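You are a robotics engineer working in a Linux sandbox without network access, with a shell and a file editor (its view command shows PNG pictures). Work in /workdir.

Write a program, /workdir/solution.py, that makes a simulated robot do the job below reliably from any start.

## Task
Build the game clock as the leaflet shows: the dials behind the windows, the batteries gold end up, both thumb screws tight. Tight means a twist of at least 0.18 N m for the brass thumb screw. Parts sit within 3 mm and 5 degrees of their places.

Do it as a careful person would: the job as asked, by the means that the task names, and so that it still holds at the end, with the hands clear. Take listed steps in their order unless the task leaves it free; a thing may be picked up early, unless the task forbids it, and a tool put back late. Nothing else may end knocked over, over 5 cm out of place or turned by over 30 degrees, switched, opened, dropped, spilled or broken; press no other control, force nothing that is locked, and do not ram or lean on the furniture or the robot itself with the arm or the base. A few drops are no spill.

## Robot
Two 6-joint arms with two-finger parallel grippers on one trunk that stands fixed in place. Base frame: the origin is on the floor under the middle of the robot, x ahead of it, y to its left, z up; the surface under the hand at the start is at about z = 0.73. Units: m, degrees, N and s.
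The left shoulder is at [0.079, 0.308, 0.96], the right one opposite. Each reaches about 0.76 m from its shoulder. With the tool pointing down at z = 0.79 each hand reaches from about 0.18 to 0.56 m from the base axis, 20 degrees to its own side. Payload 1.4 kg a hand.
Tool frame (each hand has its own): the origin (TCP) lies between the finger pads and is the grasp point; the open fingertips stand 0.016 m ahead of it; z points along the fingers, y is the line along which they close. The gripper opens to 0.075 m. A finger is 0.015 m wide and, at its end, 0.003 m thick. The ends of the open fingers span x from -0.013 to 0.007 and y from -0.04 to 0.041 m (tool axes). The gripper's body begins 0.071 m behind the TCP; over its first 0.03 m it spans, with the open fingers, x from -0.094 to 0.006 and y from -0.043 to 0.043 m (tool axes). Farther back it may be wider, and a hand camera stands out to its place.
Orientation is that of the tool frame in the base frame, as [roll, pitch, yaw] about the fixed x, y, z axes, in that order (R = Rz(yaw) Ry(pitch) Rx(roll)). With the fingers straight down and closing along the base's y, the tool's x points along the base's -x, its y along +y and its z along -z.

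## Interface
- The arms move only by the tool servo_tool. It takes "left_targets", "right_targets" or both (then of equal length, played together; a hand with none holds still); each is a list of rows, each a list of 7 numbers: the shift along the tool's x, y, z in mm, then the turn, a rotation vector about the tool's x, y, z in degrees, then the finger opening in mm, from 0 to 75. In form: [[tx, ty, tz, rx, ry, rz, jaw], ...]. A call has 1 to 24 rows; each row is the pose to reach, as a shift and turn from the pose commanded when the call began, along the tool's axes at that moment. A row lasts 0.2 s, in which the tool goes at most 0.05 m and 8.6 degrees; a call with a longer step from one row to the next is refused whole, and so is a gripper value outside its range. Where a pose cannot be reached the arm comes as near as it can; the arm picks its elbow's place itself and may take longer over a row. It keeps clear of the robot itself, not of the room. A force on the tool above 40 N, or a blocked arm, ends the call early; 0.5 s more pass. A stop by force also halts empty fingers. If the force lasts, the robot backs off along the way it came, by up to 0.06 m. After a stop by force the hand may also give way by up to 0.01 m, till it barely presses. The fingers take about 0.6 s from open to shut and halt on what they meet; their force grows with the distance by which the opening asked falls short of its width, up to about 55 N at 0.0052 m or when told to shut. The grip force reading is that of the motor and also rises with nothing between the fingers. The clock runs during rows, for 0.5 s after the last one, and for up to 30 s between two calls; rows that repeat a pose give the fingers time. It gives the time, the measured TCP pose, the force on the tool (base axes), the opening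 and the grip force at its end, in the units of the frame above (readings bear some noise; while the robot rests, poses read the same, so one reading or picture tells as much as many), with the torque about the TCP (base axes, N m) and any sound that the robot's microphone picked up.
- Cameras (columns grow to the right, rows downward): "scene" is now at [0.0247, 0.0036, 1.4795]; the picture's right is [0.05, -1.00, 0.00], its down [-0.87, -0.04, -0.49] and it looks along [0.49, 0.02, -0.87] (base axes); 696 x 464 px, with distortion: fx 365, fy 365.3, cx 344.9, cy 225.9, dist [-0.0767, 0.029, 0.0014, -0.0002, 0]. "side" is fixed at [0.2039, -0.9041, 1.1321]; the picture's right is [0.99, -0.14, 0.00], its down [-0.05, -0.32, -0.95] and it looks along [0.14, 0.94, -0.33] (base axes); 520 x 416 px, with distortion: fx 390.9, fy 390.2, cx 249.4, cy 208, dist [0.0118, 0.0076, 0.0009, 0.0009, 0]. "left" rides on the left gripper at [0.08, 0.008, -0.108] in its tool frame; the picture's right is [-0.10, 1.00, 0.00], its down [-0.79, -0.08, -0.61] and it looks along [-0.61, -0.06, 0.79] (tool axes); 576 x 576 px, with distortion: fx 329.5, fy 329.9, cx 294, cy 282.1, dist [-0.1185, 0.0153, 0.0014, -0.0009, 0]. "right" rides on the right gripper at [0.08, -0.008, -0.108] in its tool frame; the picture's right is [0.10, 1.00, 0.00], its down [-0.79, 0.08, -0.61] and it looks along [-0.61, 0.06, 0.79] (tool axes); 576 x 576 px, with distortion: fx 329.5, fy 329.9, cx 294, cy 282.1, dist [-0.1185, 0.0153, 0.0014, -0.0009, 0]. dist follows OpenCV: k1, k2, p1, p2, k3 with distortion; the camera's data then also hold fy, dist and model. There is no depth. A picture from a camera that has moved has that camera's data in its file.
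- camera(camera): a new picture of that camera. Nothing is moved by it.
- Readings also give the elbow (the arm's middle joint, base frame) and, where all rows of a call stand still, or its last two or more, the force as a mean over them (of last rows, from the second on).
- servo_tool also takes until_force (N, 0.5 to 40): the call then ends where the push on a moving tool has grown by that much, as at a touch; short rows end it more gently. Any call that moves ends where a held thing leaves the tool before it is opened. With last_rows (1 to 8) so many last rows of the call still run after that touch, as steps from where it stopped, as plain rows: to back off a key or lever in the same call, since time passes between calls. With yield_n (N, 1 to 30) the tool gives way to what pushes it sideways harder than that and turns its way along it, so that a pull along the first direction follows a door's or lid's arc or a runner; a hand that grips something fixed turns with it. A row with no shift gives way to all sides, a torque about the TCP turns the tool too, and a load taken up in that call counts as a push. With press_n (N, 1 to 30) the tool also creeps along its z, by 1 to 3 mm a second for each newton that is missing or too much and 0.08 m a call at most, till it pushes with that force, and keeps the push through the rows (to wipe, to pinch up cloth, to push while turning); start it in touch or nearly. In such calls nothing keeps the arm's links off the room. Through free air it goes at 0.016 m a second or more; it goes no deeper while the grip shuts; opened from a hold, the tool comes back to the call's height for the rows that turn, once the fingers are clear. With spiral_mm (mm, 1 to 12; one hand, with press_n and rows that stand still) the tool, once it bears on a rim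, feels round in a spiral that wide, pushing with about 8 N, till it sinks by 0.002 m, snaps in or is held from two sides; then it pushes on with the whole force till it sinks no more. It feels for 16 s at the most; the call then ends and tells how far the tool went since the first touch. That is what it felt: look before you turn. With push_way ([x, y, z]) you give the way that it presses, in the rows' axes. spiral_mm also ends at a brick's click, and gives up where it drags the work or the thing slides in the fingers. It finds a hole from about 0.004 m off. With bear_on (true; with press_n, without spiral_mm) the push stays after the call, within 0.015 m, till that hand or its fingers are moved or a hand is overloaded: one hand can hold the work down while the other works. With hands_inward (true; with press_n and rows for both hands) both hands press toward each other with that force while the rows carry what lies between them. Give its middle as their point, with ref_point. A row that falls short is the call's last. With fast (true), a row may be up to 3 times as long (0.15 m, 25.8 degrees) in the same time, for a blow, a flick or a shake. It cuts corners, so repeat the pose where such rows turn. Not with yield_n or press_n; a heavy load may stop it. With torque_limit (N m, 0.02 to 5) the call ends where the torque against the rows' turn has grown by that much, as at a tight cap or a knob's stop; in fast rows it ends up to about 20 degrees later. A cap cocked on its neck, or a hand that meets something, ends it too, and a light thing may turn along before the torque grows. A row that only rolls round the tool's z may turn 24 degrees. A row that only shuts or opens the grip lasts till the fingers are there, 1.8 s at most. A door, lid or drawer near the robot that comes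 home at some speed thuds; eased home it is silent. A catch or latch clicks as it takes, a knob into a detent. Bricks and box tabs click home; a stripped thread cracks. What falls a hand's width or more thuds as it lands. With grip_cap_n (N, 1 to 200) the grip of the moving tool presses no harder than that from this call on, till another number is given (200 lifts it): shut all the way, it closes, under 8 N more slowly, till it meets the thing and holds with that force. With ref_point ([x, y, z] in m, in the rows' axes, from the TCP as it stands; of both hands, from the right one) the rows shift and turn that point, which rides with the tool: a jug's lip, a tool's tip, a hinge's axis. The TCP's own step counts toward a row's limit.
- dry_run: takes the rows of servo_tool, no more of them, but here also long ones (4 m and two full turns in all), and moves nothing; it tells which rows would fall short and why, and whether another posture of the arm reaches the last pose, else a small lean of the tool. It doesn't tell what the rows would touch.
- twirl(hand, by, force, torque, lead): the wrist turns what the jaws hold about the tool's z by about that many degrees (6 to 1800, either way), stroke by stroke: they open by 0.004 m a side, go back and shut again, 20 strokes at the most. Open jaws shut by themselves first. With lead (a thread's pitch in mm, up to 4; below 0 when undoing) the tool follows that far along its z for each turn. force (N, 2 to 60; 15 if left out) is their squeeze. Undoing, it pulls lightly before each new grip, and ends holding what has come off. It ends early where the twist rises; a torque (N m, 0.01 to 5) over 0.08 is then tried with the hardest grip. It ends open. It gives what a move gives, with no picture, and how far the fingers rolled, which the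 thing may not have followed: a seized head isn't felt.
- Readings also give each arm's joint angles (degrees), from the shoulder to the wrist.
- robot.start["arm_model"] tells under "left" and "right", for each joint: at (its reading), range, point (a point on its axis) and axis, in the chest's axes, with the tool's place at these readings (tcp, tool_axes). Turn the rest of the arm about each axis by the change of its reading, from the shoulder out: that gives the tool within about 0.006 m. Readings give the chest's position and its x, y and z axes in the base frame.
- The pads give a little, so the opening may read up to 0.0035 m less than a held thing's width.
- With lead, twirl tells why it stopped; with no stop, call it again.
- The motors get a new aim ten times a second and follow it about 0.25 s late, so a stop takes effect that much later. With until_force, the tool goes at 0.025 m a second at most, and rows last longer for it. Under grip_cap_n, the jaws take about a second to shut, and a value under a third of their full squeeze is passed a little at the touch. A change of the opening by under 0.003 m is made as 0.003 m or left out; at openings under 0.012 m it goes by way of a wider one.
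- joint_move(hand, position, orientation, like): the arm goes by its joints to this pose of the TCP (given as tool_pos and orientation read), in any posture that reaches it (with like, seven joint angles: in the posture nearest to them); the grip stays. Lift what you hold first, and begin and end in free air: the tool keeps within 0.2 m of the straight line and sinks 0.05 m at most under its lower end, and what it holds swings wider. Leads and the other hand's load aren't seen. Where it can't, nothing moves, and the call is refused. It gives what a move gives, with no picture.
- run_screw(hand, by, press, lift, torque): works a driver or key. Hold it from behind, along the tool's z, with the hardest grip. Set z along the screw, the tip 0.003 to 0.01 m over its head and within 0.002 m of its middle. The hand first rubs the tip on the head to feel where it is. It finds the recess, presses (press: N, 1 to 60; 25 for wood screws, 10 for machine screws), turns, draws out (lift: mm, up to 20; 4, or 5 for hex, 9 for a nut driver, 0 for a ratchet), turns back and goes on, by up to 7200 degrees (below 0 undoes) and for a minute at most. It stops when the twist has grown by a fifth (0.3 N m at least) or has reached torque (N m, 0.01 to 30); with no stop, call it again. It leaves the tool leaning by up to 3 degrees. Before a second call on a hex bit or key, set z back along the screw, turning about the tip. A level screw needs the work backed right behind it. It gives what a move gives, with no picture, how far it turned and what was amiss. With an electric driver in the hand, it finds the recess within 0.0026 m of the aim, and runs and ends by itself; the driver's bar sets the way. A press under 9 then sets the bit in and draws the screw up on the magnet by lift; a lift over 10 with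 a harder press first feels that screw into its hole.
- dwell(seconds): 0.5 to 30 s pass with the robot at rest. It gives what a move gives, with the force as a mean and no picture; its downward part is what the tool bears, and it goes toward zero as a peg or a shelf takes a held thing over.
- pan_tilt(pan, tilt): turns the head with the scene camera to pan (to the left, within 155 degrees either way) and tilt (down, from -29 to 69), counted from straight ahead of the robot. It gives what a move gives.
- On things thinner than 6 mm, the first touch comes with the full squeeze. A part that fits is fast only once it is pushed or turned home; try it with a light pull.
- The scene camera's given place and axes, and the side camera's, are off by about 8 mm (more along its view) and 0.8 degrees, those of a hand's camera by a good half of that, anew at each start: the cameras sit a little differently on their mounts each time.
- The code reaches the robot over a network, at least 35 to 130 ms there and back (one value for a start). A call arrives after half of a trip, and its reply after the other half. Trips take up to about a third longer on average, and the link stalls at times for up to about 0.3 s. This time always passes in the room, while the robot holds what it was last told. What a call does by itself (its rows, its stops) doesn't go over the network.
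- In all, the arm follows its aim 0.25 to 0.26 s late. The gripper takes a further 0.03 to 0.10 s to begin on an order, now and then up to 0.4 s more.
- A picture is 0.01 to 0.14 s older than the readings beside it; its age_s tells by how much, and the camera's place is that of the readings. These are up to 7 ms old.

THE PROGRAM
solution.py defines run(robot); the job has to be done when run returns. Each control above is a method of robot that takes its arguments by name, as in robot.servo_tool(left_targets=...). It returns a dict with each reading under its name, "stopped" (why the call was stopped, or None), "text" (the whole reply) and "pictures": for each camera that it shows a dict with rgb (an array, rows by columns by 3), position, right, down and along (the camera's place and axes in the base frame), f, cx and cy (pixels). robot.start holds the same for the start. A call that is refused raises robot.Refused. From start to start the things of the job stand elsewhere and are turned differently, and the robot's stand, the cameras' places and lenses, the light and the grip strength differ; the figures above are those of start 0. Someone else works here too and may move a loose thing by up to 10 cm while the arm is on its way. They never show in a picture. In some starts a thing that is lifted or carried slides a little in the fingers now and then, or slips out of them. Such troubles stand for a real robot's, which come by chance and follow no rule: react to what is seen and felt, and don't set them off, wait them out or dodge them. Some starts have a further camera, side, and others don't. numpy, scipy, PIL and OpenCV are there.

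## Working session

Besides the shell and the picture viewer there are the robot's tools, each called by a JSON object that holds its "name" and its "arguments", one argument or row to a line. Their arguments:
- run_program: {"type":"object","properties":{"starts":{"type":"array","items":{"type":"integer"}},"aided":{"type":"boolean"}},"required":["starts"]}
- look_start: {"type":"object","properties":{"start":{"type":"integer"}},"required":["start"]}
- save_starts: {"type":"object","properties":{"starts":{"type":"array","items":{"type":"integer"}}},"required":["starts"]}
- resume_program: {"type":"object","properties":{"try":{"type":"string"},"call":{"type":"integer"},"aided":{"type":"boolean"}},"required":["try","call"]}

Start 0 reads:
time_s: 0.0
left_tool_pos: [0.2931, 0.4153, 1.0093]
left_orientation: [179.4, -0.3, -179.7]
left_contact_force: [1.3, 0.5, -0.1]
left_ft_torque: [0.05, -0.02, 0.01]
left_width: 0.075
left_grip_force: 0.0
left_joint angles: [-22.2, 6.4, 0.0, 91.2, 82.4, 90.7, -21.9]
left_elbow: [0.1062, 0.3193, 1.2219]
right_tool_pos: [0.3305, -0.2163, 0.9862]
right_orientation: [179.4, 0.3, -179.9]
right_contact_force: [0.9, -0.3, 0.4]
right_ft_torque: [0.03, -0.03, -0.02]
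right_width: 0.075
right_grip_force: 0.2
right_joint angles: [14.7, 11.3, 0.0, 90.8, 77.6, 89.5, 14.6]
right_elbow: [0.1291, -0.2821, 1.219]
chest position: [0.0001, -0.0, 0.9601]
chest axes: [[1.0, 0.0, 0.0], [0.0, 1.0, 0.0], [0.0, 0.0, 1.0]]
head pan, tilt: [2.9, 60.8]
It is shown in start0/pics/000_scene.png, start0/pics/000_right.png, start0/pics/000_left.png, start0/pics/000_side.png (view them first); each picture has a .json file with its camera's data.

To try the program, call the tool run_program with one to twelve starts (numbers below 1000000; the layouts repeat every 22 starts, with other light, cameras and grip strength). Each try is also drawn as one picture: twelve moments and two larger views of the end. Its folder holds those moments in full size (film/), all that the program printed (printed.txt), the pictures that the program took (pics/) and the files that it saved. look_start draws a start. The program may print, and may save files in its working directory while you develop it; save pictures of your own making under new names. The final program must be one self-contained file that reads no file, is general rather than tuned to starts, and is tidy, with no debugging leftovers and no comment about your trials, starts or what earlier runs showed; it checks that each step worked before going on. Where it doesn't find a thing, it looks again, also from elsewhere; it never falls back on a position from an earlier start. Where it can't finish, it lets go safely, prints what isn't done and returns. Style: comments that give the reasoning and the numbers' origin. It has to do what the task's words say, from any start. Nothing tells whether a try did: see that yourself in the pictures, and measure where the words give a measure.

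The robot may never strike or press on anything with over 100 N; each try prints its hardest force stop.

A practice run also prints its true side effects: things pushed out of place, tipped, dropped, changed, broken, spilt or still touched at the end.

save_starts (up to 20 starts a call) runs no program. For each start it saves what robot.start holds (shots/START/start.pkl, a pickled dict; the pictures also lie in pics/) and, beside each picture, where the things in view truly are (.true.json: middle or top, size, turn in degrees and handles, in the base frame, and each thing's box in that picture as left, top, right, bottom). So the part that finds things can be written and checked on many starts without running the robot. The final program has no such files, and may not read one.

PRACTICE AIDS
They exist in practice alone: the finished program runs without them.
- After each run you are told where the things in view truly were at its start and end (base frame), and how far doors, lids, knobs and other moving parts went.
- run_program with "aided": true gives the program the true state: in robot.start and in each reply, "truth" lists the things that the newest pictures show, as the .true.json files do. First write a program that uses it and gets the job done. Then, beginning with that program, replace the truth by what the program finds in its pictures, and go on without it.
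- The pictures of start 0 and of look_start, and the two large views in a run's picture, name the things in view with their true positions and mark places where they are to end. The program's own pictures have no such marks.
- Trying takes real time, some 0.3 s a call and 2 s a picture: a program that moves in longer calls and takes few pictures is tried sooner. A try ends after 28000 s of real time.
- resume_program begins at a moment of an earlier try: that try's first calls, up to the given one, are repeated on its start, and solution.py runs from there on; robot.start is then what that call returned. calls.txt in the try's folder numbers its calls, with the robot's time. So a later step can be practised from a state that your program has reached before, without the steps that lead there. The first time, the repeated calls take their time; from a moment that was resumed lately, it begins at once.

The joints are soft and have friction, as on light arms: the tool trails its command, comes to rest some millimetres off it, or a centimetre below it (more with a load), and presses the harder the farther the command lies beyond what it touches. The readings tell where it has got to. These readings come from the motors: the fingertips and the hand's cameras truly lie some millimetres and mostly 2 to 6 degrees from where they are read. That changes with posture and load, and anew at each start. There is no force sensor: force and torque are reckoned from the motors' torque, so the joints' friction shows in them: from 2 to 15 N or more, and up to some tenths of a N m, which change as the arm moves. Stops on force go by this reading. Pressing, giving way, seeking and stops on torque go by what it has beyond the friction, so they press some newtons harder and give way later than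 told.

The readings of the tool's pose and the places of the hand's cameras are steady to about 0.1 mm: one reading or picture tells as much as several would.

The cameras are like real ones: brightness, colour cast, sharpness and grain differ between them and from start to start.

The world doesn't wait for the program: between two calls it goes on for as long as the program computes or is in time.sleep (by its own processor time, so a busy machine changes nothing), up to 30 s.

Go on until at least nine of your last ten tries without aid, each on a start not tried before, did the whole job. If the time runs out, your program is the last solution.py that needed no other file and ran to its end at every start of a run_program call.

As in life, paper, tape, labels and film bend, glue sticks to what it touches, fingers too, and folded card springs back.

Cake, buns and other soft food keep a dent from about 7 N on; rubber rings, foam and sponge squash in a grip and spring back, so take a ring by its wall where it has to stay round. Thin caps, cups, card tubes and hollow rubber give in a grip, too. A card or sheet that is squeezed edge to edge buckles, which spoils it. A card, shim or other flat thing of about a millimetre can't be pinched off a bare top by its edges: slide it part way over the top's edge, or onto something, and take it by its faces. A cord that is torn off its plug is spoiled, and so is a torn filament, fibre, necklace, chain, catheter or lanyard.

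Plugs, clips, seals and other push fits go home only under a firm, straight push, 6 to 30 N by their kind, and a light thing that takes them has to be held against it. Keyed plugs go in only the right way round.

```bash
cd /workdir; ls -laR . | head -50; cat start0/pics/*.json; nproc; free -g; python3 -c "import cv2, numpy, scipy; print(cv2.__version__, numpy.__version__, scipy.__version__)"
```

```text
.:
total 16
drwxr-xr-x  4 agent agent 4096 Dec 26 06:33 .
drwxr-xr-x 22 root  root  4096 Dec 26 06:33 ..
drwxr-xr-x  2 agent agent 4096 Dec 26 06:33 pics
drwxr-xr-x  3 agent agent 4096 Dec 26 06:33 start0

./pics:
total 8
drwxr-xr-x 2 agent agent 4096 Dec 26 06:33 .
drwxr-xr-x 4 agent agent 4096 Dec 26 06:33 ..

./start0:
total 12
drwxr-xr-x 3 agent agent 4096 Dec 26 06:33 .
drwxr-xr-x 4 agent agent 4096 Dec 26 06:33 ..
drwxr-xr-x 2 agent agent 4096 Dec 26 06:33 pics

./start0/pics:
total 1700
drwxr-xr-x 2 agent agent   4096 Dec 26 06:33 .
drwxr-xr-x 3 agent agent   4096 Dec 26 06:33 ..
-rw-r--r-- 1 agent agent    273 Jan  1  1970 000_left.json
-rw-r--r-- 1 agent agent 478669 Jan  1  1970 000_left.png
-rw-r--r-- 1 agent agent    276 Jan  1  1970 000_right.json
-rw-r--r-- 1 agent agent 475790 Jan  1  1970 000_right.png
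-rw-r--r-- 1 agent agent    273 Jan  1  1970 000_scene.json
-rw-r--r-- 1 agent agent 422309 Jan  1  1970 000_scene.png
-rw-r--r-- 1 agent agent    275 Jan  1  1970 000_side.json
-rw-r--r-- 1 agent agent 327830 Jan  1  1970 000_side.png
{"position": [0.2134, 0.4211, 1.1175], "right": [0.092, 0.9957, 0.011], "down": [0.7911, -0.0798, 0.6066], "along": [0.6048, -0.047, -0.795], "f": 329.5, "cx": 294.0, "cy": 282.1, "fy": 329.9, "dist": [-0.1185, 0.0153, 0.0014, -0.0009, 0], "model": "radial", "age_s": 0.04}{"position": [0.2496, -0.2254, 1.0949], "right": [-0.0993, 0.995, 0.0102], "down": [0.7845, 0.0719, 0.616], "along": [0.6122, 0.0693, -0.7877], "f": 329.5, "cx": 294.0, "cy": 282.1, "fy": 329.9, "dist": [-0.1185, 0.0153, 0.0014, -0.0009, 0], "model": "radial", "age_s": 0.034}{"position": [0.0247, 0.0036, 1.4795], "right": [0.0504, -0.9987, 0.0], "down": [-0.8719, -0.044, -0.4877], "along": [0.487, 0.0246, -0.873], "f": 365.0, "cx": 344.9, "cy": 225.9, "fy": 365.3, "dist": [-0.0767, 0.029, 0.0014, -0.0002, 0], "model": "radial", "age_s": 0.052}{"position": [0.2039, -0.9041, 1.1321], "right": [0.9896, -0.1441, 0.0], "down": [-0.0469, -0.322, -0.9456], "along": [0.1363, 0.9357, -0.3254], "f": 390.9, "cx": 249.4, "cy": 208.0, "fy": 390.2, "dist": [0.0118, 0.0076, 0.0009, 0.0009, 0], "model": "radial", "age_s": 0.025}2
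               total        used        free      shared  buff/cache   available
Mem:               3           0           3           0           0           3
Swap:              0           0           0
4.12.0 2.3.5 1.16.1
```

View /workdir/start0/pics/000_scene.png

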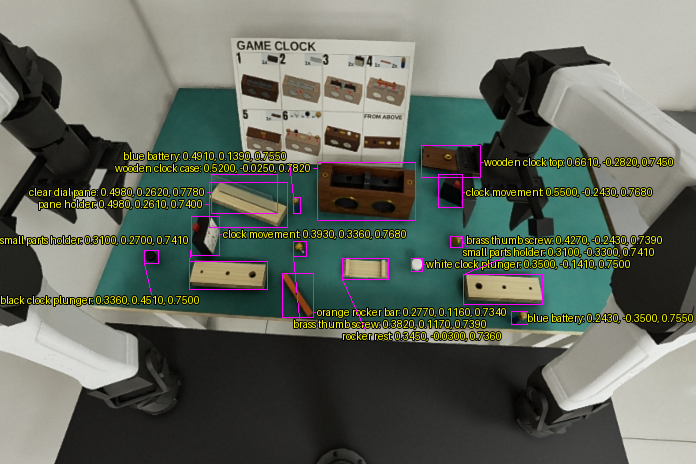

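View /workdir/start0/pics/000_right.png

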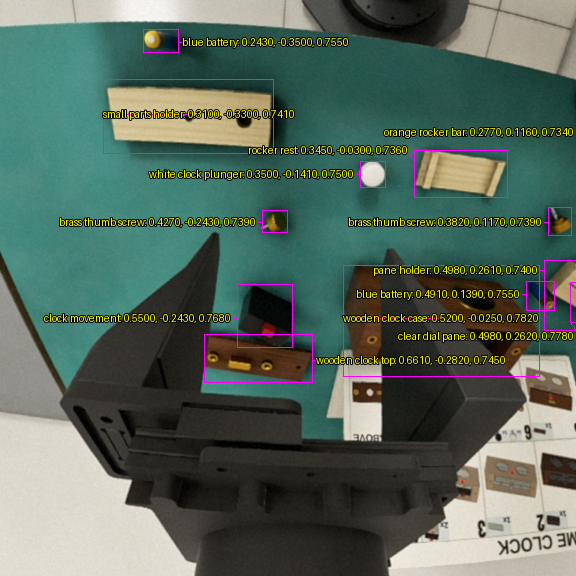

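View /workdir/start0/pics/000_left.png

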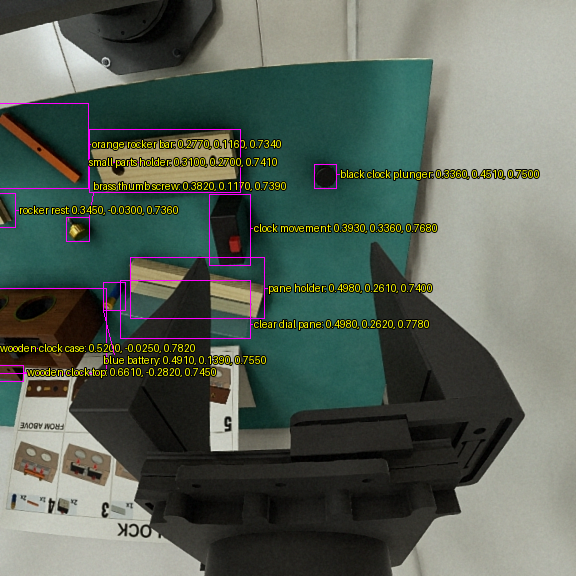

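View /workdir/start0/pics/000_side.png

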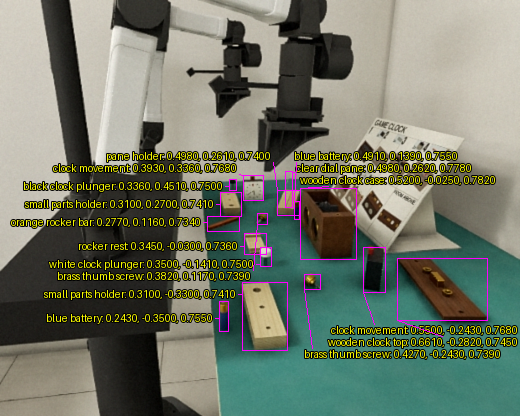

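{"name": "save_starts", "arguments": {
  "starts": [0,1,2,3,4,5,6,7,8,9,10,11,12,13,14,15,16,17,18,19]
}}

```text
shots/0: start.pkl, pics/000_scene.true.json, pics/000_right.true.json, pics/000_left.true.json, pics/000_side.true.json
shots/1: start.pkl, pics/000_scene.true.json, pics/000_right.true.json, pics/000_left.true.json, pics/000_side.true.json
shots/2: start.pkl, pics/000_scene.true.json, pics/000_right.true.json, pics/000_left.true.json, pics/000_side.true.json
shots/3: start.pkl, pics/000_scene.true.json, pics/000_right.true.json, pics/000_left.true.json, pics/000_side.true.json
shots/4: start.pkl, pics/000_scene.true.json, pics/000_right.true.json, pics/000_left.true.json, pics/000_side.true.json
shots/5: start.pkl, pics/000_scene.true.json, pics/000_right.true.json, pics/000_left.true.json, pics/000_side.true.json
shots/6: start.pkl, pics/000_scene.true.json, pics/000_right.true.json, pics/000_left.true.json, pics/000_side.true.json
shots/7: start.pkl, pics/000_scene.true.json, pics/000_right.true.json, pics/000_left.true.json, pics/000_side.true.json
shots/8: start.pkl, pics/000_scene.true.json, pics/000_right.true.json, pics/000_left.true.json, pics/000_side.true.json
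shots/9: start.pkl, pics/000_scene.true.json, pics/000_right.true.json, pics/000_left.true.json, pics/000_side.true.json
shots/10: start.pkl, pics/000_scene.true.json, pics/000_right.true.json, pics/000_left.true.json, pics/000_side.true.json
shots/11: start.pkl, pics/000_scene.true.json, pics/000_right.true.json, pics/000_left.true.json, pics/000_side.true.json
shots/12: start.pkl, pics/000_scene.true.json, pics/000_right.true.json, pics/000_left.true.json, pics/000_side.true.json
shots/13: start.pkl, pics/000_scene.true.json, pics/000_right.true.json, pics/000_left.true.json, pics/000_side.true.json
shots/14: start.pkl, pics/000_scene.true.json, pics/000_right.true.json, pics/000_left.true.json, pics/000_side.true.json
shots/15: start.pkl, pics/000_scene.true.json, pics/000_right.true.json, pics/000_left.true.json, pics/000_side.true.json
shots/16: start.pkl, pics/000_scene.true.json, pics/000_right.true.json, pics/000_left.true.json, pics/000_side.true.json
shots/17: start.pkl, pics/000_scene.true.json, pics/000_right.true.json, pics/000_left.true.json, pics/000_side.true.json
shots/18: start.pkl, pics/000_scene.true.json, pics/000_right.true.json, pics/000_left.true.json, pics/000_side.true.json
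shots/19: start.pkl, pics/000_scene.true.json, pics/000_right.true.json, pics/000_left.true.json, pics/000_side.true.json
```

{"name": "save_starts", "arguments": {
  "starts": [20,21,22,23,24,25,26,27,28,29,30,31,32,33,34,35,36,37,38,39]
}}

```text
shots/20: start.pkl, pics/000_scene.true.json, pics/000_right.true.json, pics/000_left.true.json, pics/000_side.true.json
shots/21: start.pkl, pics/000_scene.true.json, pics/000_right.true.json, pics/000_left.true.json, pics/000_side.true.json
shots/22: start.pkl, pics/000_scene.true.json, pics/000_right.true.json, pics/000_left.true.json, pics/000_side.true.json
shots/23: start.pkl, pics/000_scene.true.json, pics/000_right.true.json, pics/000_left.true.json, pics/000_side.true.json
shots/24: start.pkl, pics/000_scene.true.json, pics/000_right.true.json, pics/000_left.true.json, pics/000_side.true.json
shots/25: start.pkl, pics/000_scene.true.json, pics/000_right.true.json, pics/000_left.true.json, pics/000_side.true.json
shots/26: start.pkl, pics/000_scene.true.json, pics/000_right.true.json, pics/000_left.true.json, pics/000_side.true.json
shots/27: start.pkl, pics/000_scene.true.json, pics/000_right.true.json, pics/000_left.true.json, pics/000_side.true.json
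shots/28: start.pkl, pics/000_scene.true.json, pics/000_right.true.json, pics/000_left.true.json, pics/000_side.true.json
shots/29: start.pkl, pics/000_scene.true.json, pics/000_right.true.json, pics/000_left.true.json, pics/000_side.true.json
shots/30: start.pkl, pics/000_scene.true.json, pics/000_right.true.json, pics/000_left.true.json, pics/000_side.true.json
shots/31: start.pkl, pics/000_scene.true.json, pics/000_right.true.json, pics/000_left.true.json, pics/000_side.true.json
shots/32: start.pkl, pics/000_scene.true.json, pics/000_right.true.json, pics/000_left.true.json, pics/000_side.true.json
shots/33: start.pkl, pics/000_scene.true.json, pics/000_right.true.json, pics/000_left.true.json, pics/000_side.true.json
shots/34: start.pkl, pics/000_scene.true.json, pics/000_right.true.json, pics/000_left.true.json, pics/000_side.true.json
shots/35: start.pkl, pics/000_scene.true.json, pics/000_right.true.json, pics/000_left.true.json, pics/000_side.true.json
shots/36: start.pkl, pics/000_scene.true.json, pics/000_right.true.json, pics/000_left.true.json, pics/000_side.true.json
shots/37: start.pkl, pics/000_scene.true.json, pics/000_right.true.json, pics/000_left.true.json, pics/000_side.true.json
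shots/38: start.pkl, pics/000_scene.true.json, pics/000_right.true.json, pics/000_left.true.json, pics/000_side.true.json
shots/39: start.pkl, pics/000_scene.true.json, pics/000_right.true.json, pics/000_left.true.json, pics/000_side.true.json
```

```bash
cd /workdir; ls -R shots/0; cat shots/0/pics/000_scene.true.json; echo; python3 -c "
import pickle
s=pickle.load(open('shots/0/start.pkl','rb'))
for k,v in s.items():
    if k=='pictures':
        for c,p in v.items(): print(c,{a:(b if a!='rgb' else b.shape) for a,b in p.items()})
    else: print(k,':',v)
"
```

```text
shots/0:
pics
start.pkl

shots/0/pics:
000_left.json
000_left.png
000_left.true.json
000_right.json
000_right.png
000_right.true.json
000_scene.json
000_scene.png
000_scene.true.json
000_side.json
000_side.png
000_side.true.json
{"time_s": 0.0, "things": [{"name": "wooden clock case", "centre": [0.52, -0.025, 0.782], "size": [0.216, 0.072, 0.104], "yaw": -93.0, "tilt": 0, "foot_top_z": [0.73, 0.834], "box": [317, 162, 415, 220]}, {"name": "clear dial pane", "centre": [0.498, 0.262, 0.778], "size": [0.162, 0.003, 0.086], "yaw": -110.0, "tilt": 1, "foot_top_z": [0.735, 0.821], "box": [211, 174, 277, 213]}, {"name": "clock movement", "centre": [0.393, 0.336, 0.768], "size": [0.064, 0.03, 0.076], "yaw": -1.0, "tilt": 0, "foot_top_z": [0.73, 0.806], "box": [191, 216, 219, 255]}, {"name": "blue battery", "centre": [0.491, 0.139, 0.755], "size": [0.014, 0.014, 0.05], "yaw": 164.0, "tilt": 0, "foot_top_z": [0.73, 0.78], "box": [293, 197, 300, 213]}, {"name": "black clock plunger", "centre": [0.336, 0.451, 0.75], "size": [0.024, 0.024, 0.04], "yaw": -176.0, "tilt": 0, "foot_top_z": [0.73, 0.769], "box": [144, 250, 158, 263]}, {"name": "clock movement", "centre": [0.55, -0.243, 0.768], "size": [0.064, 0.03, 0.076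], "yaw": 63.0, "tilt": 0, "foot_top_z": [0.73, 0.806], "box": [438, 174, 462, 207]}, {"name": "blue battery", "centre": [0.243, -0.35, 0.755], "size": [0.014, 0.014, 0.05], "yaw": -173.0, "tilt": 0, "foot_top_z": [0.73, 0.78], "box": [511, 311, 527, 324]}, {"name": "white clock plunger", "centre": [0.35, -0.141, 0.75], "size": [0.024, 0.024, 0.04], "yaw": 53.0, "tilt": 0, "foot_top_z": [0.73, 0.769], "box": [411, 258, 422, 271]}, {"name": "orange rocker bar", "centre": [0.277, 0.116, 0.734], "size": [0.11, 0.012, 0.008], "yaw": 38.0, "tilt": 0, "foot_top_z": [0.73, 0.738], "box": [282, 273, 313, 317]}, {"name": "wooden clock top", "centre": [0.661, -0.282, 0.745], "size": [0.216, 0.072, 0.029], "yaw": -98.0, "tilt": 0, "foot_top_z": [0.73, 0.759], "box": [421, 145, 480, 177]}, {"name": "brass thumb screw", "centre": [0.382, 0.117, 0.739], "size": [0.024, 0.024, 0.031], "yaw": -160.0, "tilt": 66, "foot_top_z": [0.72, 0.757], "box": [293, 241, 306, 256]}, {"name": "brass thumb screw", "centre": [0.427, -0.243, 0.739], "size": [0.024, 0.024, 0.031], "yaw": -70.0, "tilt": 66, "foot_top_z": [0.72, 0.757], "box": [450, 236, 462, 247]}, {"name": "small parts holder", "centre": [0.31, -0.33, 0.741], "size": [0.16, 0.05, 0.022], "yaw": -90.0, "tilt": 0, "foot_top_z": [0.73, 0.752], "box": [463, 274, 542, 304]}, {"name": "small parts holder", "centre": [0.31, 0.27, 0.741], "size": [0.16, 0.05, 0.022], "yaw": -90.0, "tilt": 0, "foot_top_z": [0.73, 0.752], "box": [189, 261, 267, 289]}, {"name": "rocker rest", "centre": [0.345, -0.03, 0.736], "size": [0.1, 0.04, 0.012], "yaw": -90.0, "tilt": 0, "foot_top_z": [0.73, 0.742], "box": [342, 258, 388, 279]}, {"name": "pane holder", "centre": [0.498, 0.261, 0.74], "size": [0.19, 0.05, 0.02], "yaw": -110.0, "tilt": 0, "foot_top_z": [0.73, 0.75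], "box": [209, 182, 287, 227]}]}
stopped : None
text : time_s: 0.0
left_tool_pos: [0.2931, 0.4153, 1.0093]
left_orientation: [179.4, -0.3, -179.7]
left_contact_force: [1.3, 0.5, -0.1]
left_ft_torque: [0.05, -0.02, 0.01]
left_width: 0.075
left_grip_force: 0.0
left_joint angles: [-22.2, 6.4, 0.0, 91.2, 82.4, 90.7, -21.9]
left_elbow: [0.1062, 0.3193, 1.2219]
right_tool_pos: [0.3305, -0.2163, 0.9862]
right_orientation: [179.4, 0.3, -179.9]
right_contact_force: [0.9, -0.3, 0.4]
right_ft_torque: [0.03, -0.03, -0.02]
right_width: 0.075
right_grip_force: 0.2
right_joint angles: [14.7, 11.3, 0.0, 90.8, 77.6, 89.5, 14.6]
right_elbow: [0.1291, -0.2821, 1.219]
chest position: [0.0001, -0.0, 0.9601]
chest axes: [[1.0, 0.0, 0.0], [0.0, 1.0, 0.0], [0.0, 0.0, 1.0]]
head pan, tilt: [2.9, 60.8]
time_s : 0.0
left_tool_pos : [0.2931, 0.4153, 1.0093]
left_orientation : [179.4, -0.3, -179.7]
left_contact_force : [1.3, 0.5, -0.1]
left_ft_torque : [0.05, -0.02, 0.01]
left_width : 0.075
left_grip_force : 0.0
left_joint angles : [-22.2, 6.4, 0.0, 91.2, 82.4, 90.7, -21.9]
left_elbow : [0.1062, 0.3193, 1.2219]
right_tool_pos : [0.3305, -0.2163, 0.9862]
right_orientation : [179.4, 0.3, -179.9]
right_contact_force : [0.9, -0.3, 0.4]
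right_ft_torque : [0.03, -0.03, -0.02]
right_width : 0.075
right_grip_force : 0.2
right_joint angles : [14.7, 11.3, 0.0, 90.8, 77.6, 89.5, 14.6]
right_elbow : [0.1291, -0.2821, 1.219]
chest position : [0.0001, -0.0, 0.9601]
chest axes : [[1.0, 0.0, 0.0], [0.0, 1.0, 0.0], [0.0, 0.0, 1.0]]
head pan, tilt : [2.9, 60.8]
scene {'position': array([0.0247, 0.0036, 1.4795]), 'right': array([ 0.0504, -0.9987,  0.    ]), 'down': array([-0.8719, -0.044 , -0.4877]), 'along': array([ 0.487 ,  0.0246, -0.873 ]), 'f': 365.0, 'cx': 344.9, 'cy': 225.9, 'fy': 365.3, 'dist': array([-0.0767,  0.029 ,  0.0014, -0.0002,  0.    ]), 'model': 'radial', 'age_s': 0.052, 'rgb': (464, 696, 3)}
right {'position': array([ 0.2496, -0.2254,  1.0949]), 'right': array([-0.0993,  0.995 ,  0.0102]), 'down': array([0.7845, 0.0719, 0.616 ]), 'along': array([ 0.6122,  0.0693, -0.7877]), 'f': 329.5, 'cx': 294.0, 'cy': 282.1, 'fy': 329.9, 'dist': array([-0.1185,  0.0153,  0.0014, -0.0009,  0.    ]), 'model': 'radial', 'age_s': 0.034, 'rgb': (576, 576, 3)}
left {'position': array([0.2134, 0.4211, 1.1175]), 'right': array([0.092 , 0.9957, 0.011 ]), 'down': array([ 0.7911, -0.0798,  0.6066]), 'along': array([ 0.6048, -0.047 , -0.795 ]), 'f': 329.5, 'cx': 294.0, 'cy': 282.1, 'fy': 329.9, 'dist': array([-0.1185,  0.0153,  0.0014, -0.0009,  0.    ]), 'model': 'radial', 'age_s': 0.04, 'rgb': (576, 576, 3)}
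side {'position': array([ 0.2039, -0.9041,  1.1321]), 'right': array([ 0.9896, -0.1441,  0.    ]), 'down': array([-0.0469, -0.322 , -0.9456]), 'along': array([ 0.1363,  0.9357, -0.3254]), 'f': 390.9, 'cx': 249.4, 'cy': 208.0, 'fy': 390.2, 'dist': array([0.0118, 0.0076, 0.0009, 0.0009, 0.    ]), 'model': 'radial', 'age_s': 0.025, 'rgb': (416, 520, 3)}
arm_model : {'left': {'at': [-22.25, 6.4, 0.0, 91.23, 82.4, 90.69, -21.95], 'range': [[-148.0, 173.0], [-88.0, 118.0], [0.0, 0.0], [2.0, 175.0], [-88.0, 88.0], [2.0, 178.0], [-118.0, 118.0]], 'point': [[0.06, 0.3, -0.0409], [0.0785, 0.3075, 0.0], [0.0785, 0.3075, 0.0], [0.1058, 0.3187, 0.2624], [0.3379, 0.4136, 0.2893], [0.3744, 0.4286, 0.2153], [0.3377, 0.414, 0.18]], 'axis': [[0.0, 0.0, -1.0], [-0.3786, 0.9256, 0.0], [0.0, 0.0, 0.0], [-0.3786, 0.9256, 0.0], [-0.3786, 0.9256, 0.0], [0.9256, 0.3786, -0.0006], [0.0052, -0.011, 0.9999]], 'slides': [False, False, False, False, False, False, False], 'tcp': [0.293, 0.4152, 0.0492], 'tool_axes': [[-1.0, -0.0052, 0.0051], [-0.0052, 0.9999, 0.011], [-0.0052, 0.011, -0.9999]]}, 'right': {'at': [14.65, 11.26, 0.0, 90.76, 77.59, 89.51, 14.57], 'range': [[-148.0, 173.0], [-88.0, 118.0], [0.0, 0.0], [2.0, 175.0], [-88.0, 88.0], [2.0, 178.0], [-118.0, 118.0]], 'point': [[0.06, -0.3, -0.0409], [0.0793, -0.2949, 0.0], [0.0793, -0.2949, 0.0], [0.1292, -0.2819, 0.2589], [0.3731, -0.2181, 0.2666], [0.4118, -0.208, 0.1929], [0.3738, -0.2176, 0.1573]], 'axis': [[0.0, 0.0, 1.0], [-0.253, 0.9675, 0.0], [0.0, 0.0, 0.0], [-0.253, 0.9675, 0.0], [-0.253, 0.9675, 0.0], [-0.9675, -0.2529, -0.007], [0.0046, 0.0101, -0.9999]], 'slides': [False, False, False, False, False, False, False], 'tcp': [0.3304, -0.2164, 0.0261], 'tool_axes': [[-1.0, -0.0015, -0.0046], [-0.0015, 0.9999, 0.0101], [0.0046, 0.0101, -0.9999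]]}}
```

```bash
cd /workdir; mkdir -p v; python3 -c "
from PIL import Image
im=Image.open('shots/0/pics/000_scene.png'); print(im.size)
im.crop((220,25,430,175)).resize((1470,1050),Image.LANCZOS).save('v/a.png')
im.crop((120,130,580,340)).resize((1840,840),Image.LANCZOS).save('v/b.png')
"
```

```text
(696, 464)
```

View /workdir/v/a.png

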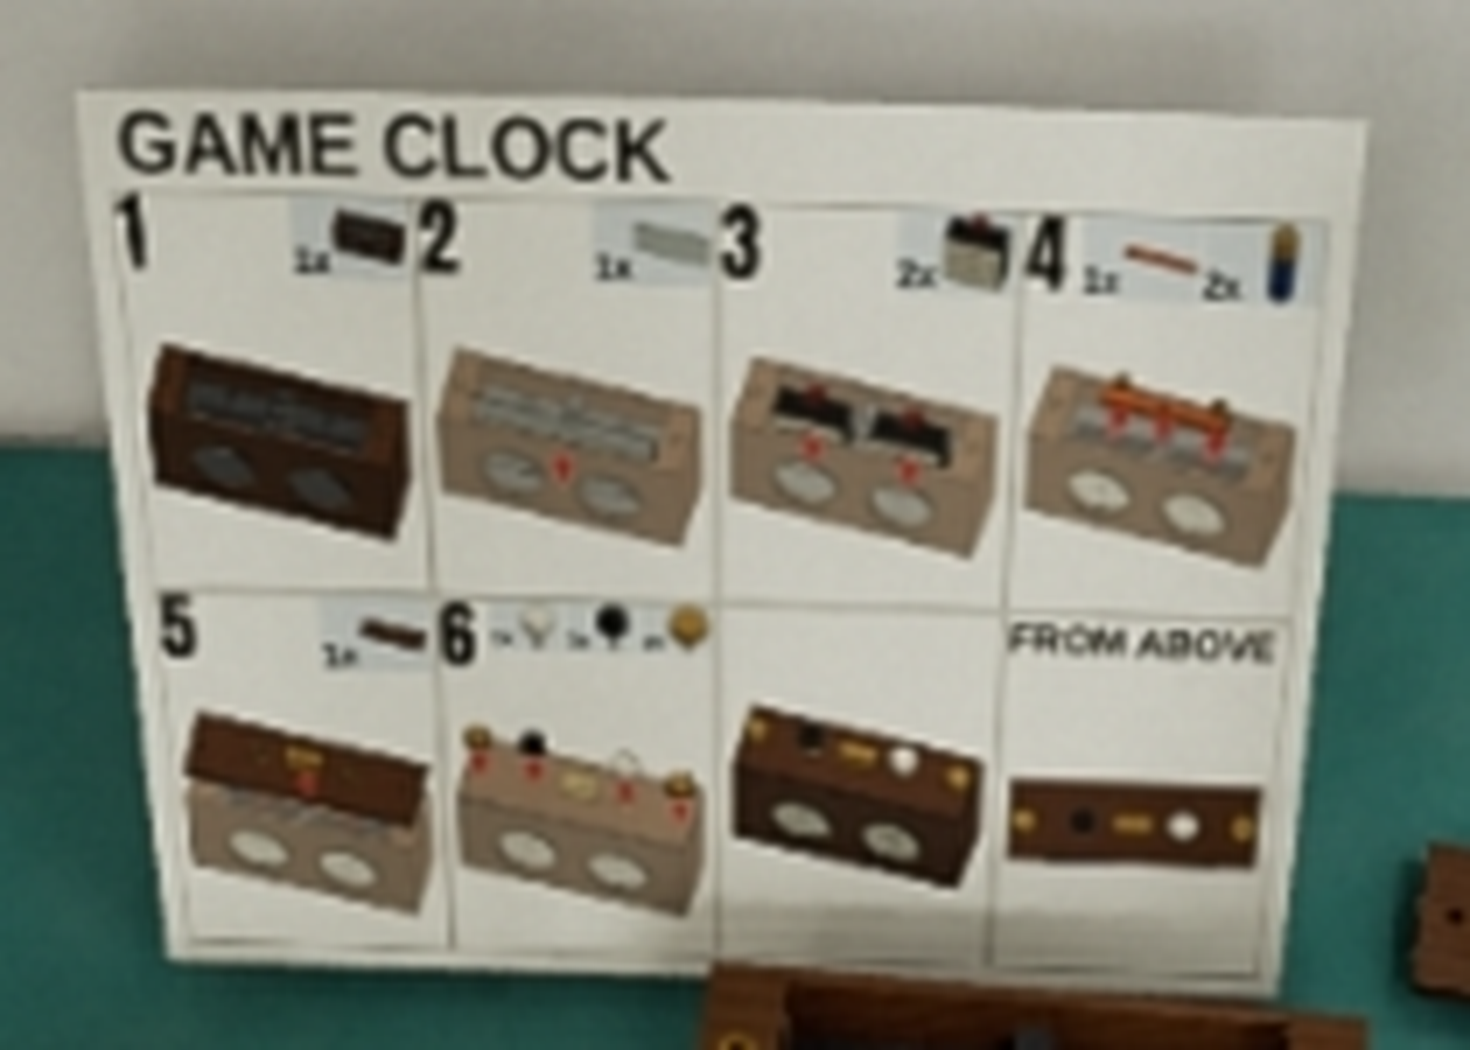

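View /workdir/v/b.png

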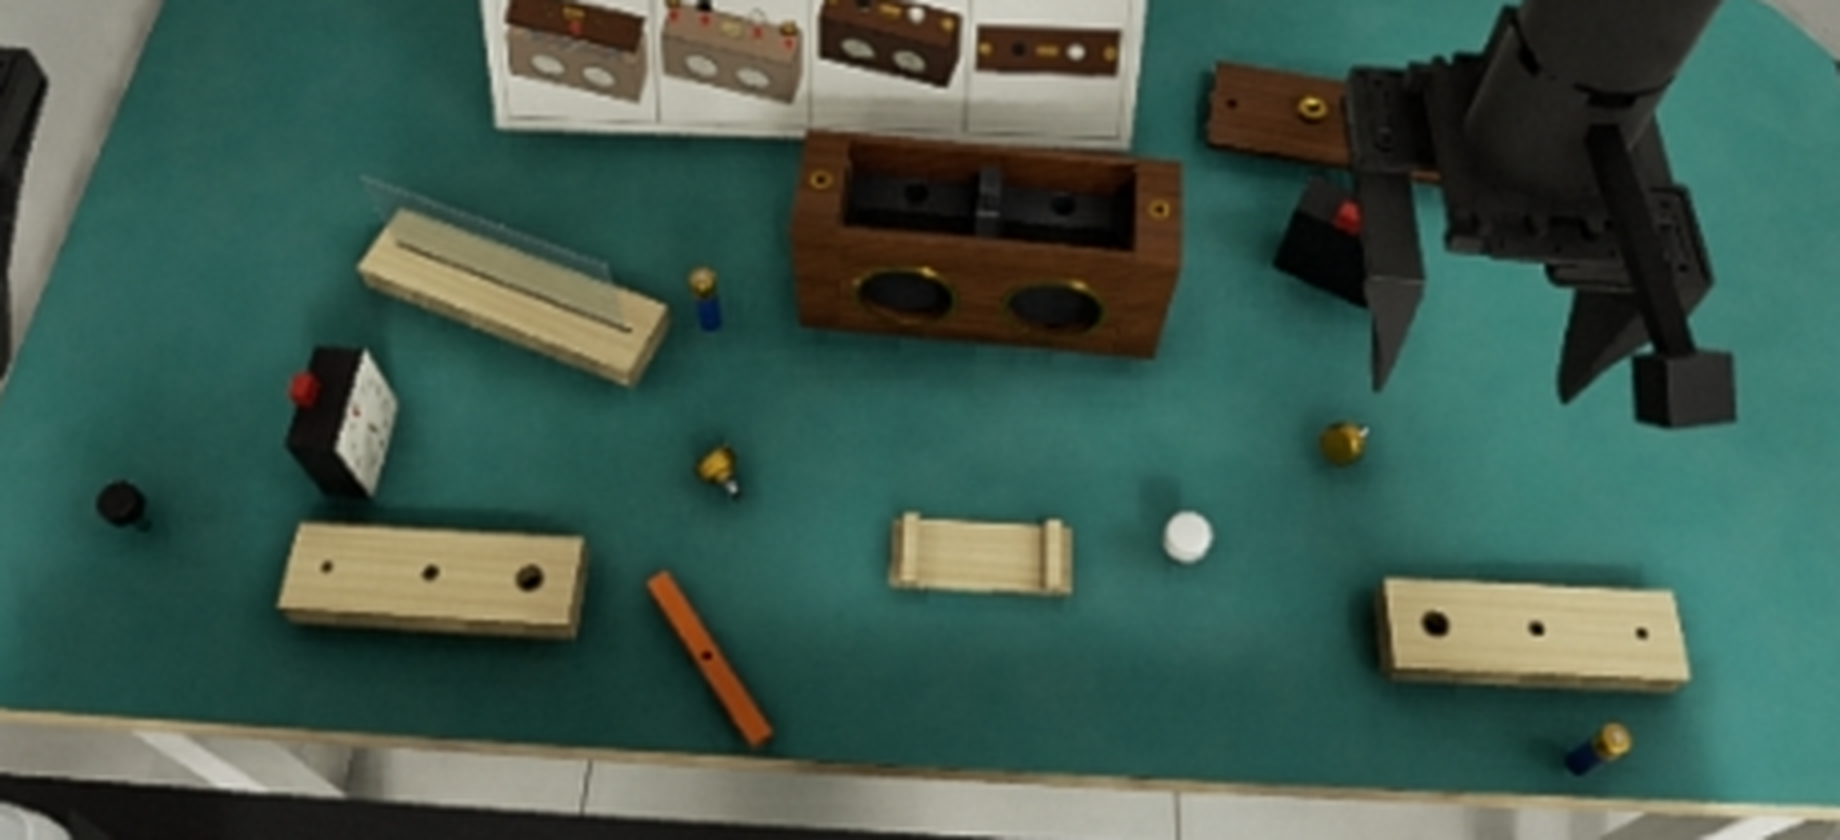

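```bash
cd /workdir; python3 -c "
import json,glob,pickle
for s in range(0,24):
    d={}
    for c in ['scene','left','right','side']:
        try: t=json.load(open(f'shots/{s}/pics/000_{c}.true.json'))
        except: continue
        for th in t['things']:
            d[(th['name'],tuple(th['centre']))]=th
    print('--- start',s)
    print('; '.join(f\"{k[0].replace('wooden clock ','').replace('clock ','').replace('brass thumb ','').replace('small parts ','').replace('blue ','').replace('orange ','').replace('clear dial ','')} {th['centre'][0]:.3f},{th['centre'][1]:.3f},{th['centre'][2]:.3f} y{th['yaw']:.0f}\"+(f\" t{th['tilt']}\" if th['tilt'] else '') for k,th in sorted(d.items())))
"
```

```text
--- start 0
black plunger 0.336,0.451,0.750 y-176; battery 0.243,-0.350,0.755 y-173; battery 0.491,0.139,0.755 y164; screw 0.382,0.117,0.739 y-160 t66; screw 0.427,-0.243,0.739 y-70 t66; pane 0.498,0.262,0.778 y-110 t1; movement 0.393,0.336,0.768 y-1; movement 0.550,-0.243,0.768 y63; rocker bar 0.277,0.116,0.734 y38; pane holder 0.498,0.261,0.740 y-110; rocker rest 0.345,-0.030,0.736 y-90; holder 0.310,-0.330,0.741 y-90; holder 0.310,0.270,0.741 y-90; white plunger 0.350,-0.141,0.750 y53; case 0.520,-0.025,0.782 y-93; top 0.661,-0.282,0.745 y-98
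--- start 1
black plunger 0.447,0.503,0.750 y54; battery 0.348,-0.138,0.755 y-77; battery 0.471,0.049,0.755 y-71; screw 0.326,0.119,0.739 y149 t66; screw 0.400,-0.156,0.739 y-175 t66; pane 0.535,0.236,0.778 y-95 t1; movement 0.439,-0.462,0.768 y77; movement 0.460,0.304,0.768 y-105; rocker bar 0.540,-0.303,0.734 y-114; pane holder 0.536,0.236,0.740 y-95; rocker rest 0.395,-0.030,0.736 y-90; holder 0.360,-0.330,0.741 y-90; holder 0.360,0.270,0.741 y-90; white plunger 0.491,-0.012,0.750 y-121; case 0.631,-0.053,0.782 y-97; top 0.669,-0.347,0.745 y-92
--- start 2
black plunger 0.280,0.056,0.750 y-44; battery 0.358,0.193,0.755 y47; battery 0.411,0.299,0.755 y-49; screw 0.363,-0.334,0.739 y-150 t66; screw 0.400,0.387,0.739 y-77 t66; pane 0.597,0.231,0.778 y-98 t1; movement 0.432,0.211,0.768 y138; movement 0.594,-0.107,0.768 y-137; rocker bar 0.348,-0.117,0.734 y-144; pane holder 0.598,0.231,0.740 y-98; rocker rest 0.345,0.020,0.736 y-90; holder 0.310,-0.280,0.741 y-90; holder 0.310,0.320,0.741 y-90; white plunger 0.429,-0.163,0.750 y105; case 0.491,-0.005,0.782 y82; top 0.502,-0.321,0.745 y-92
--- start 3
black plunger 0.364,0.335,0.750 y86; battery 0.263,0.435,0.755 y70; battery 0.364,0.251,0.755 y-81; screw 0.343,0.517,0.739 y-139 t66; screw 0.347,0.009,0.739 y133 t66; pane 0.525,0.548,0.778 y-84 t1; movement 0.214,0.256,0.768 y139; movement 0.314,-0.222,0.768 y-97; rocker bar 0.282,0.126,0.734 y-109; rocker rest 0.295,0.270,0.736 y-90; holder 0.260,-0.030,0.741 y-90; holder 0.260,0.570,0.741 y-90; white plunger 0.213,0.031,0.750 y-130; case 0.508,0.263,0.782 y-171; top 0.502,0.055,0.745 y52
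--- start 4
black plunger 0.581,0.224,0.750 y-90; battery 0.249,0.305,0.755 y-123; battery 0.560,0.104,0.755 y-31; screw 0.405,0.265,0.739 y79 t66; screw 0.605,-0.164,0.739 y-30 t66; pane 0.512,0.359,0.778 y-95 t1; movement 0.320,0.229,0.768 y-27; movement 0.589,-0.026,0.768 y-131; rocker bar 0.277,0.084,0.734 y117; pane holder 0.513,0.359,0.740 y-95; rocker rest 0.345,0.070,0.736 y-90; holder 0.310,-0.230,0.741 y-90; holder 0.310,0.370,0.741 y-90; white plunger 0.401,-0.190,0.750 y169; case 0.490,0.108,0.782 y-91; top 0.509,-0.229,0.745 y-90
--- start 5
black plunger 0.560,0.307,0.750 y124; battery 0.458,-0.235,0.755 y179; battery 0.505,0.269,0.755 y-180; screw 0.358,0.397,0.739 y-100 t66; screw 0.365,-0.165,0.739 y-76 t66; pane 0.623,0.365,0.778 y-92 t1; movement 0.433,0.594,0.768 y-3; movement 0.503,-0.136,0.768 y-43; rocker bar 0.405,0.260,0.734 y-40; pane holder 0.624,0.365,0.740 y-92; rocker rest 0.445,0.120,0.736 y-90; holder 0.410,-0.180,0.741 y-90; holder 0.410,0.420,0.741 y-90; white plunger 0.354,-0.030,0.750 y41; case 0.561,0.127,0.782 y104; top 0.731,-0.146,0.745 y91
--- start 6
black plunger 0.316,0.214,0.750 y-179; battery 0.475,0.064,0.759 y-97; battery 0.548,-0.290,0.755 y50; screw 0.479,-0.017,0.739 y18 t66; screw 0.488,0.273,0.739 y36 t66; pane 0.467,0.401,0.778 y-86 t1; movement 0.470,-0.116,0.768 y113; movement 0.635,0.216,0.768 y-99; rocker bar 0.375,0.032,0.734 y-53; pane holder 0.468,0.401,0.740 y-86; rocker rest 0.463,0.062,0.736 y-89; holder 0.360,-0.180,0.741 y-90; holder 0.360,0.420,0.741 y-90; white plunger 0.340,-0.372,0.750 y6; case 0.540,0.120,0.782 y-91; top 0.622,-0.158,0.745 y-139
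--- start 7
black plunger 0.249,0.252,0.750 y102; battery 0.325,-0.211,0.755 y-165; battery 0.500,0.205,0.755 y158; screw 0.296,0.046,0.739 y63 t66; screw 0.372,-0.261,0.739 y-131 t66; pane 0.601,0.165,0.778 y-100 t1; movement 0.417,-0.492,0.768 y-155; movement 0.502,0.143,0.768 y-144; rocker bar 0.380,-0.021,0.744 y-8 t22; pane holder 0.601,0.165,0.740 y-100; rocker rest 0.374,0.028,0.736 y-75; holder 0.310,-0.380,0.741 y-90; holder 0.310,0.220,0.741 y-90; white plunger 0.553,-0.225,0.750 y-8; case 0.502,-0.073,0.782 y88; top 0.558,-0.342,0.745 y17
--- start 8
black plunger 0.355,0.554,0.750 y90; battery 0.215,-0.172,0.755 y-66; battery 0.215,0.395,0.755 y-110; screw 0.232,-0.106,0.739 y103 t66; screw 0.370,0.309,0.739 y111 t66; pane 0.528,0.430,0.778 y-87 t1; movement 0.364,0.641,0.768 y87; movement 0.478,-0.291,0.768 y-49; rocker bar 0.329,0.005,0.734 y-18; pane holder 0.529,0.430,0.740 y-87; rocker rest 0.295,0.170,0.736 y-90; holder 0.260,0.470,0.741 y-90; holder 0.270,-0.160,0.741 y-87; white plunger 0.433,-0.055,0.750 y79; case 0.511,0.194,0.782 y122; top 0.522,-0.080,0.745 y-84
--- start 9
black plunger 0.521,0.443,0.750 y-26 t18; battery 0.469,0.069,0.755 y-21; battery 0.472,-0.247,0.755 y83; screw 0.489,-0.348,0.739 y49 t66; screw 0.506,0.195,0.739 y-159 t66; pane 0.666,0.276,0.778 y-99 t1; movement 0.328,-0.132,0.768 y-90; movement 0.352,0.200,0.768 y4; rocker bar 0.470,-0.100,0.734 y-99; rocker rest 0.395,0.020,0.736 y-90; holder 0.360,-0.280,0.741 y-90; holder 0.463,0.412,0.741 y-122; white plunger 0.659,-0.227,0.750 y-143; case 0.621,0.017,0.782 y-72; top 0.572,-0.222,0.745 y-88
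--- start 10
black plunger 0.257,-0.156,0.750 y-70; battery 0.339,-0.185,0.755 y167; battery 0.449,0.320,0.755 y82; screw 0.417,-0.331,0.739 y4 t66; screw 0.427,-0.025,0.739 y18 t66; pane 0.552,0.215,0.778 y-86 t1; movement 0.460,0.247,0.768 y-37; movement 0.624,-0.325,0.768 y0; rocker bar 0.455,0.084,0.734 y71; pane holder 0.553,0.215,0.740 y-86; rocker rest 0.345,-0.080,0.736 y-90; holder 0.310,-0.380,0.741 y-90; holder 0.310,0.220,0.741 y-90; white plunger 0.316,-0.268,0.750 y30; case 0.553,-0.079,0.782 y-101; top 0.496,-0.326,0.745 y-93
--- start 11
black plunger 0.489,0.384,0.750 y-111; battery 0.520,0.318,0.755 y-1; battery 0.537,-0.245,0.755 y-115; screw 0.428,-0.075,0.739 y-36 t66; screw 0.479,0.460,0.739 y-105 t66; pane 0.622,0.407,0.778 y-103 t1; movement 0.377,0.665,0.768 y-170; movement 0.452,-0.156,0.768 y87; rocker bar 0.357,0.279,0.739 y-155 t90; rocker rest 0.378,0.313,0.736 y-61; holder 0.360,-0.130,0.741 y-90; holder 0.360,0.470,0.741 y-90; white plunger 0.422,0.102,0.750 y151; case 0.576,0.162,0.782 y-130; top 0.589,-0.064,0.745 y132
--- start 12
black plunger 0.470,0.306,0.750 y-110; battery 0.376,0.568,0.755 y8; battery 0.443,0.218,0.755 y111; screw 0.532,0.270,0.739 y-21 t66; screw 0.596,0.020,0.739 y89 t66; pane 0.558,0.420,0.778 y-102 t1; movement 0.461,0.462,0.768 y163; movement 0.497,0.127,0.768 y-82; rocker bar 0.415,-0.019,0.734 y140; pane holder 0.559,0.420,0.740 y-102; rocker rest 0.345,0.120,0.736 y-90; holder 0.310,-0.180,0.741 y-90; holder 0.310,0.420,0.741 y-90; white plunger 0.451,-0.110,0.750 y-82; case 0.609,0.195,0.782 y85; top 0.536,-0.176,0.745 y80
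--- start 13
black plunger 0.330,0.238,0.750 y101; battery 0.462,-0.109,0.755 y22; battery 0.483,0.120,0.755 y133; screw 0.449,0.184,0.739 y167 t66; screw 0.456,-0.198,0.739 y-157 t66; pane 0.619,0.357,0.778 y-88 t1; movement 0.507,-0.330,0.768 y-108; movement 0.550,0.391,0.768 y-106; rocker bar 0.410,0.101,0.736 y-143 t3; rocker rest 0.353,0.069,0.736 y-93; holder 0.360,-0.230,0.741 y-90; holder 0.360,0.370,0.741 y-90; white plunger 0.410,-0.109,0.750 y-66; case 0.607,0.096,0.782 y-93; top 0.599,-0.171,0.745 y43
--- start 14
black plunger 0.374,0.283,0.750 y-167; battery 0.201,-0.263,0.755 y161; battery 0.355,0.513,0.755 y120; screw 0.199,-0.200,0.739 y139 t66; screw 0.461,0.038,0.739 y-47 t66; pane 0.496,0.299,0.778 y-115 t1; movement 0.455,0.487,0.768 y-63; movement 0.484,-0.260,0.768 y33; rocker bar 0.369,0.159,0.734 y22; pane holder 0.496,0.298,0.740 y-115; rocker rest 0.295,0.020,0.736 y-90; holder 0.260,-0.280,0.741 y-90; holder 0.260,0.320,0.741 y-90; white plunger 0.399,0.070,0.750 y77; case 0.546,0.032,0.782 y-79; top 0.327,-0.098,0.745 y175
--- start 15
black plunger 0.207,0.607,0.750 y-7; battery 0.241,0.241,0.755 y-93; battery 0.522,0.319,0.755 y-91; screw 0.305,0.076,0.739 y-175 t66; screw 0.397,0.582,0.739 y-105 t66; pane 0.429,0.447,0.778 y-71 t1; movement 0.377,0.243,0.768 y53; movement 0.467,0.286,0.768 y107; rocker bar 0.257,0.146,0.734 y-79; pane holder 0.430,0.448,0.740 y-71; rocker rest 0.295,0.270,0.736 y-90; holder 0.260,-0.030,0.741 y-90; holder 0.260,0.570,0.741 y-90; white plunger 0.208,0.046,0.750 y73; case 0.571,0.179,0.782 y-97; top 0.431,-0.120,0.745 y-9
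--- start 16
black plunger 0.371,0.625,0.750 y81; battery 0.393,-0.209,0.755 y171; battery 0.567,0.313,0.755 y42; screw 0.462,0.606,0.739 y86 t66; screw 0.488,-0.080,0.739 y10 t66; pane 0.587,0.442,0.778 y-94 t1; movement 0.368,0.264,0.768 y-79; movement 0.475,0.016,0.768 y-86; rocker bar 0.505,0.283,0.734 y98; pane holder 0.588,0.442,0.740 y-94; rocker rest 0.445,0.220,0.736 y-90; holder 0.410,-0.080,0.741 y-90; holder 0.410,0.520,0.741 y-90; white plunger 0.468,-0.145,0.750 y-76; case 0.635,0.153,0.782 y-177; top 0.624,-0.051,0.745 y-60
--- start 17
black plunger 0.336,0.423,0.750 y140; battery 0.423,-0.365,0.755 y25; battery 0.471,0.388,0.755 y146; screw 0.412,0.109,0.739 y156 t66; screw 0.447,-0.449,0.739 y41 t66; pane 0.601,0.211,0.778 y-117 t1; movement 0.486,0.175,0.768 y131; movement 0.615,-0.223,0.768 y14; rocker bar 0.641,-0.113,0.734 y86; rocker rest 0.395,-0.030,0.736 y-90; holder 0.360,-0.330,0.741 y-90; holder 0.360,0.270,0.741 y-90; white plunger 0.443,-0.227,0.750 y120; case 0.522,-0.059,0.782 y-82; top 0.569,-0.354,0.745 y-169
--- start 18
black plunger 0.423,0.334,0.750 y18; battery 0.366,-0.144,0.755 y57; battery 0.466,0.263,0.755 y-26; screw 0.348,0.243,0.739 y61 t66; screw 0.457,-0.365,0.742 y92 t96; pane 0.538,0.205,0.778 y-80 t1; movement 0.489,-0.229,0.768 y90; movement 0.720,-0.040,0.768 y-138; rocker bar 0.417,0.064,0.734 y-12; pane holder 0.539,0.206,0.740 y-80; rocker rest 0.445,-0.080,0.736 y-90; holder 0.410,-0.380,0.741 y-90; holder 0.410,0.220,0.741 y-90; white plunger 0.463,-0.598,0.750 y25; case 0.556,-0.051,0.782 y83; top 0.631,-0.322,0.745 y-86
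--- start 19
black plunger 0.734,0.276,0.750 y-86; battery 0.406,-0.081,0.755 y92; battery 0.509,0.197,0.755 y-87; screw 0.444,0.128,0.739 y6 t66; screw 0.454,-0.042,0.739 y129 t66; pane 0.805,0.131,0.778 y-116 t1; movement 0.530,0.008,0.768 y-142; movement 0.639,0.116,0.768 y9; rocker bar 0.333,0.002,0.734 y-104; rocker rest 0.470,0.053,0.736 y-135; holder 0.233,-0.134,0.741 y-135; white plunger 0.507,-0.295,0.750 y159; case 0.629,-0.109,0.782 y11; top 0.357,-0.330,0.745 y44
--- start 20
black plunger 0.671,0.135,0.750 y-125; battery 0.376,0.238,0.755 y66; battery 0.556,-0.283,0.755 y69; screw 0.421,-0.097,0.739 y-66 t66; screw 0.581,0.178,0.739 y17 t66; pane 0.581,0.313,0.778 y-61 t1; movement 0.482,-0.311,0.768 y84; movement 0.503,0.145,0.768 y-101; rocker bar 0.483,-0.119,0.734 y-96; pane holder 0.582,0.313,0.740 y-61; rocker rest 0.445,0.020,0.736 y-90; holder 0.410,-0.280,0.741 y-90; holder 0.412,0.197,0.741 y-91; white plunger 0.394,-0.163,0.750 y89; case 0.597,-0.030,0.782 y67; top 0.699,-0.276,0.745 y-164
--- start 21
black plunger 0.457,0.467,0.750 y78; battery 0.505,-0.146,0.755 y30; battery 0.645,0.455,0.755 y123; screw 0.357,0.214,0.739 y-121 t66; screw 0.518,0.454,0.739 y15 t66; pane 0.561,0.601,0.778 y-91 t1; movement 0.287,0.248,0.768 y84; movement 0.326,0.760,0.768 y-69; rocker bar 0.314,0.444,0.734 y40; rocker rest 0.345,0.320,0.736 y-90; holder 0.310,0.020,0.741 y-90; holder 0.310,0.620,0.741 y-90; white plunger 0.568,0.195,0.750 y62; case 0.536,0.331,0.782 y155; top 0.424,0.038,0.745 y-88
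--- start 22
black plunger 0.336,0.451,0.750 y-176; battery 0.243,-0.350,0.755 y-173; battery 0.491,0.139,0.755 y164; screw 0.382,0.117,0.739 y-160 t66; screw 0.427,-0.243,0.739 y-70 t66; pane 0.498,0.262,0.778 y-110 t1; movement 0.393,0.336,0.768 y-1; movement 0.550,-0.243,0.768 y63; rocker bar 0.277,0.116,0.734 y38; pane holder 0.498,0.261,0.740 y-110; rocker rest 0.345,-0.030,0.736 y-90; holder 0.310,-0.330,0.741 y-90; holder 0.310,0.270,0.741 y-90; white plunger 0.350,-0.141,0.750 y53; case 0.520,-0.025,0.782 y-93; top 0.661,-0.282,0.745 y-98
--- start 23
black plunger 0.447,0.503,0.750 y54; battery 0.348,-0.138,0.755 y-77; battery 0.471,0.049,0.755 y-71; screw 0.326,0.119,0.739 y149 t66; screw 0.400,-0.156,0.739 y-175 t66; pane 0.535,0.236,0.778 y-95 t1; movement 0.439,-0.462,0.768 y77; movement 0.460,0.304,0.768 y-105; rocker bar 0.540,-0.303,0.734 y-114; pane holder 0.536,0.236,0.740 y-95; rocker rest 0.395,-0.030,0.736 y-90; holder 0.360,-0.330,0.741 y-90; holder 0.360,0.270,0.741 y-90; white plunger 0.491,-0.012,0.750 y-121; case 0.631,-0.053,0.782 y-97; top 0.669,-0.347,0.745 y-92
```

```bash
cd /workdir; python3 -c "
from PIL import Image, ImageDraw
for g in range(2):
    W=Image.new('RGB',(696*3,400*4))
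    for i in range(12):
        s=g*12+i
        im=Image.open(f'shots/{s}/pics/000_scene.png').crop((0,0,696,400))
        ImageDraw.Draw(im).text((5,5),str(s),fill=(255,0,0))
        W.paste(im,((i%3)*696,(i//3)*400))
    W.save(f'v/all{g}.png')
"
```

```text
(no output)
```

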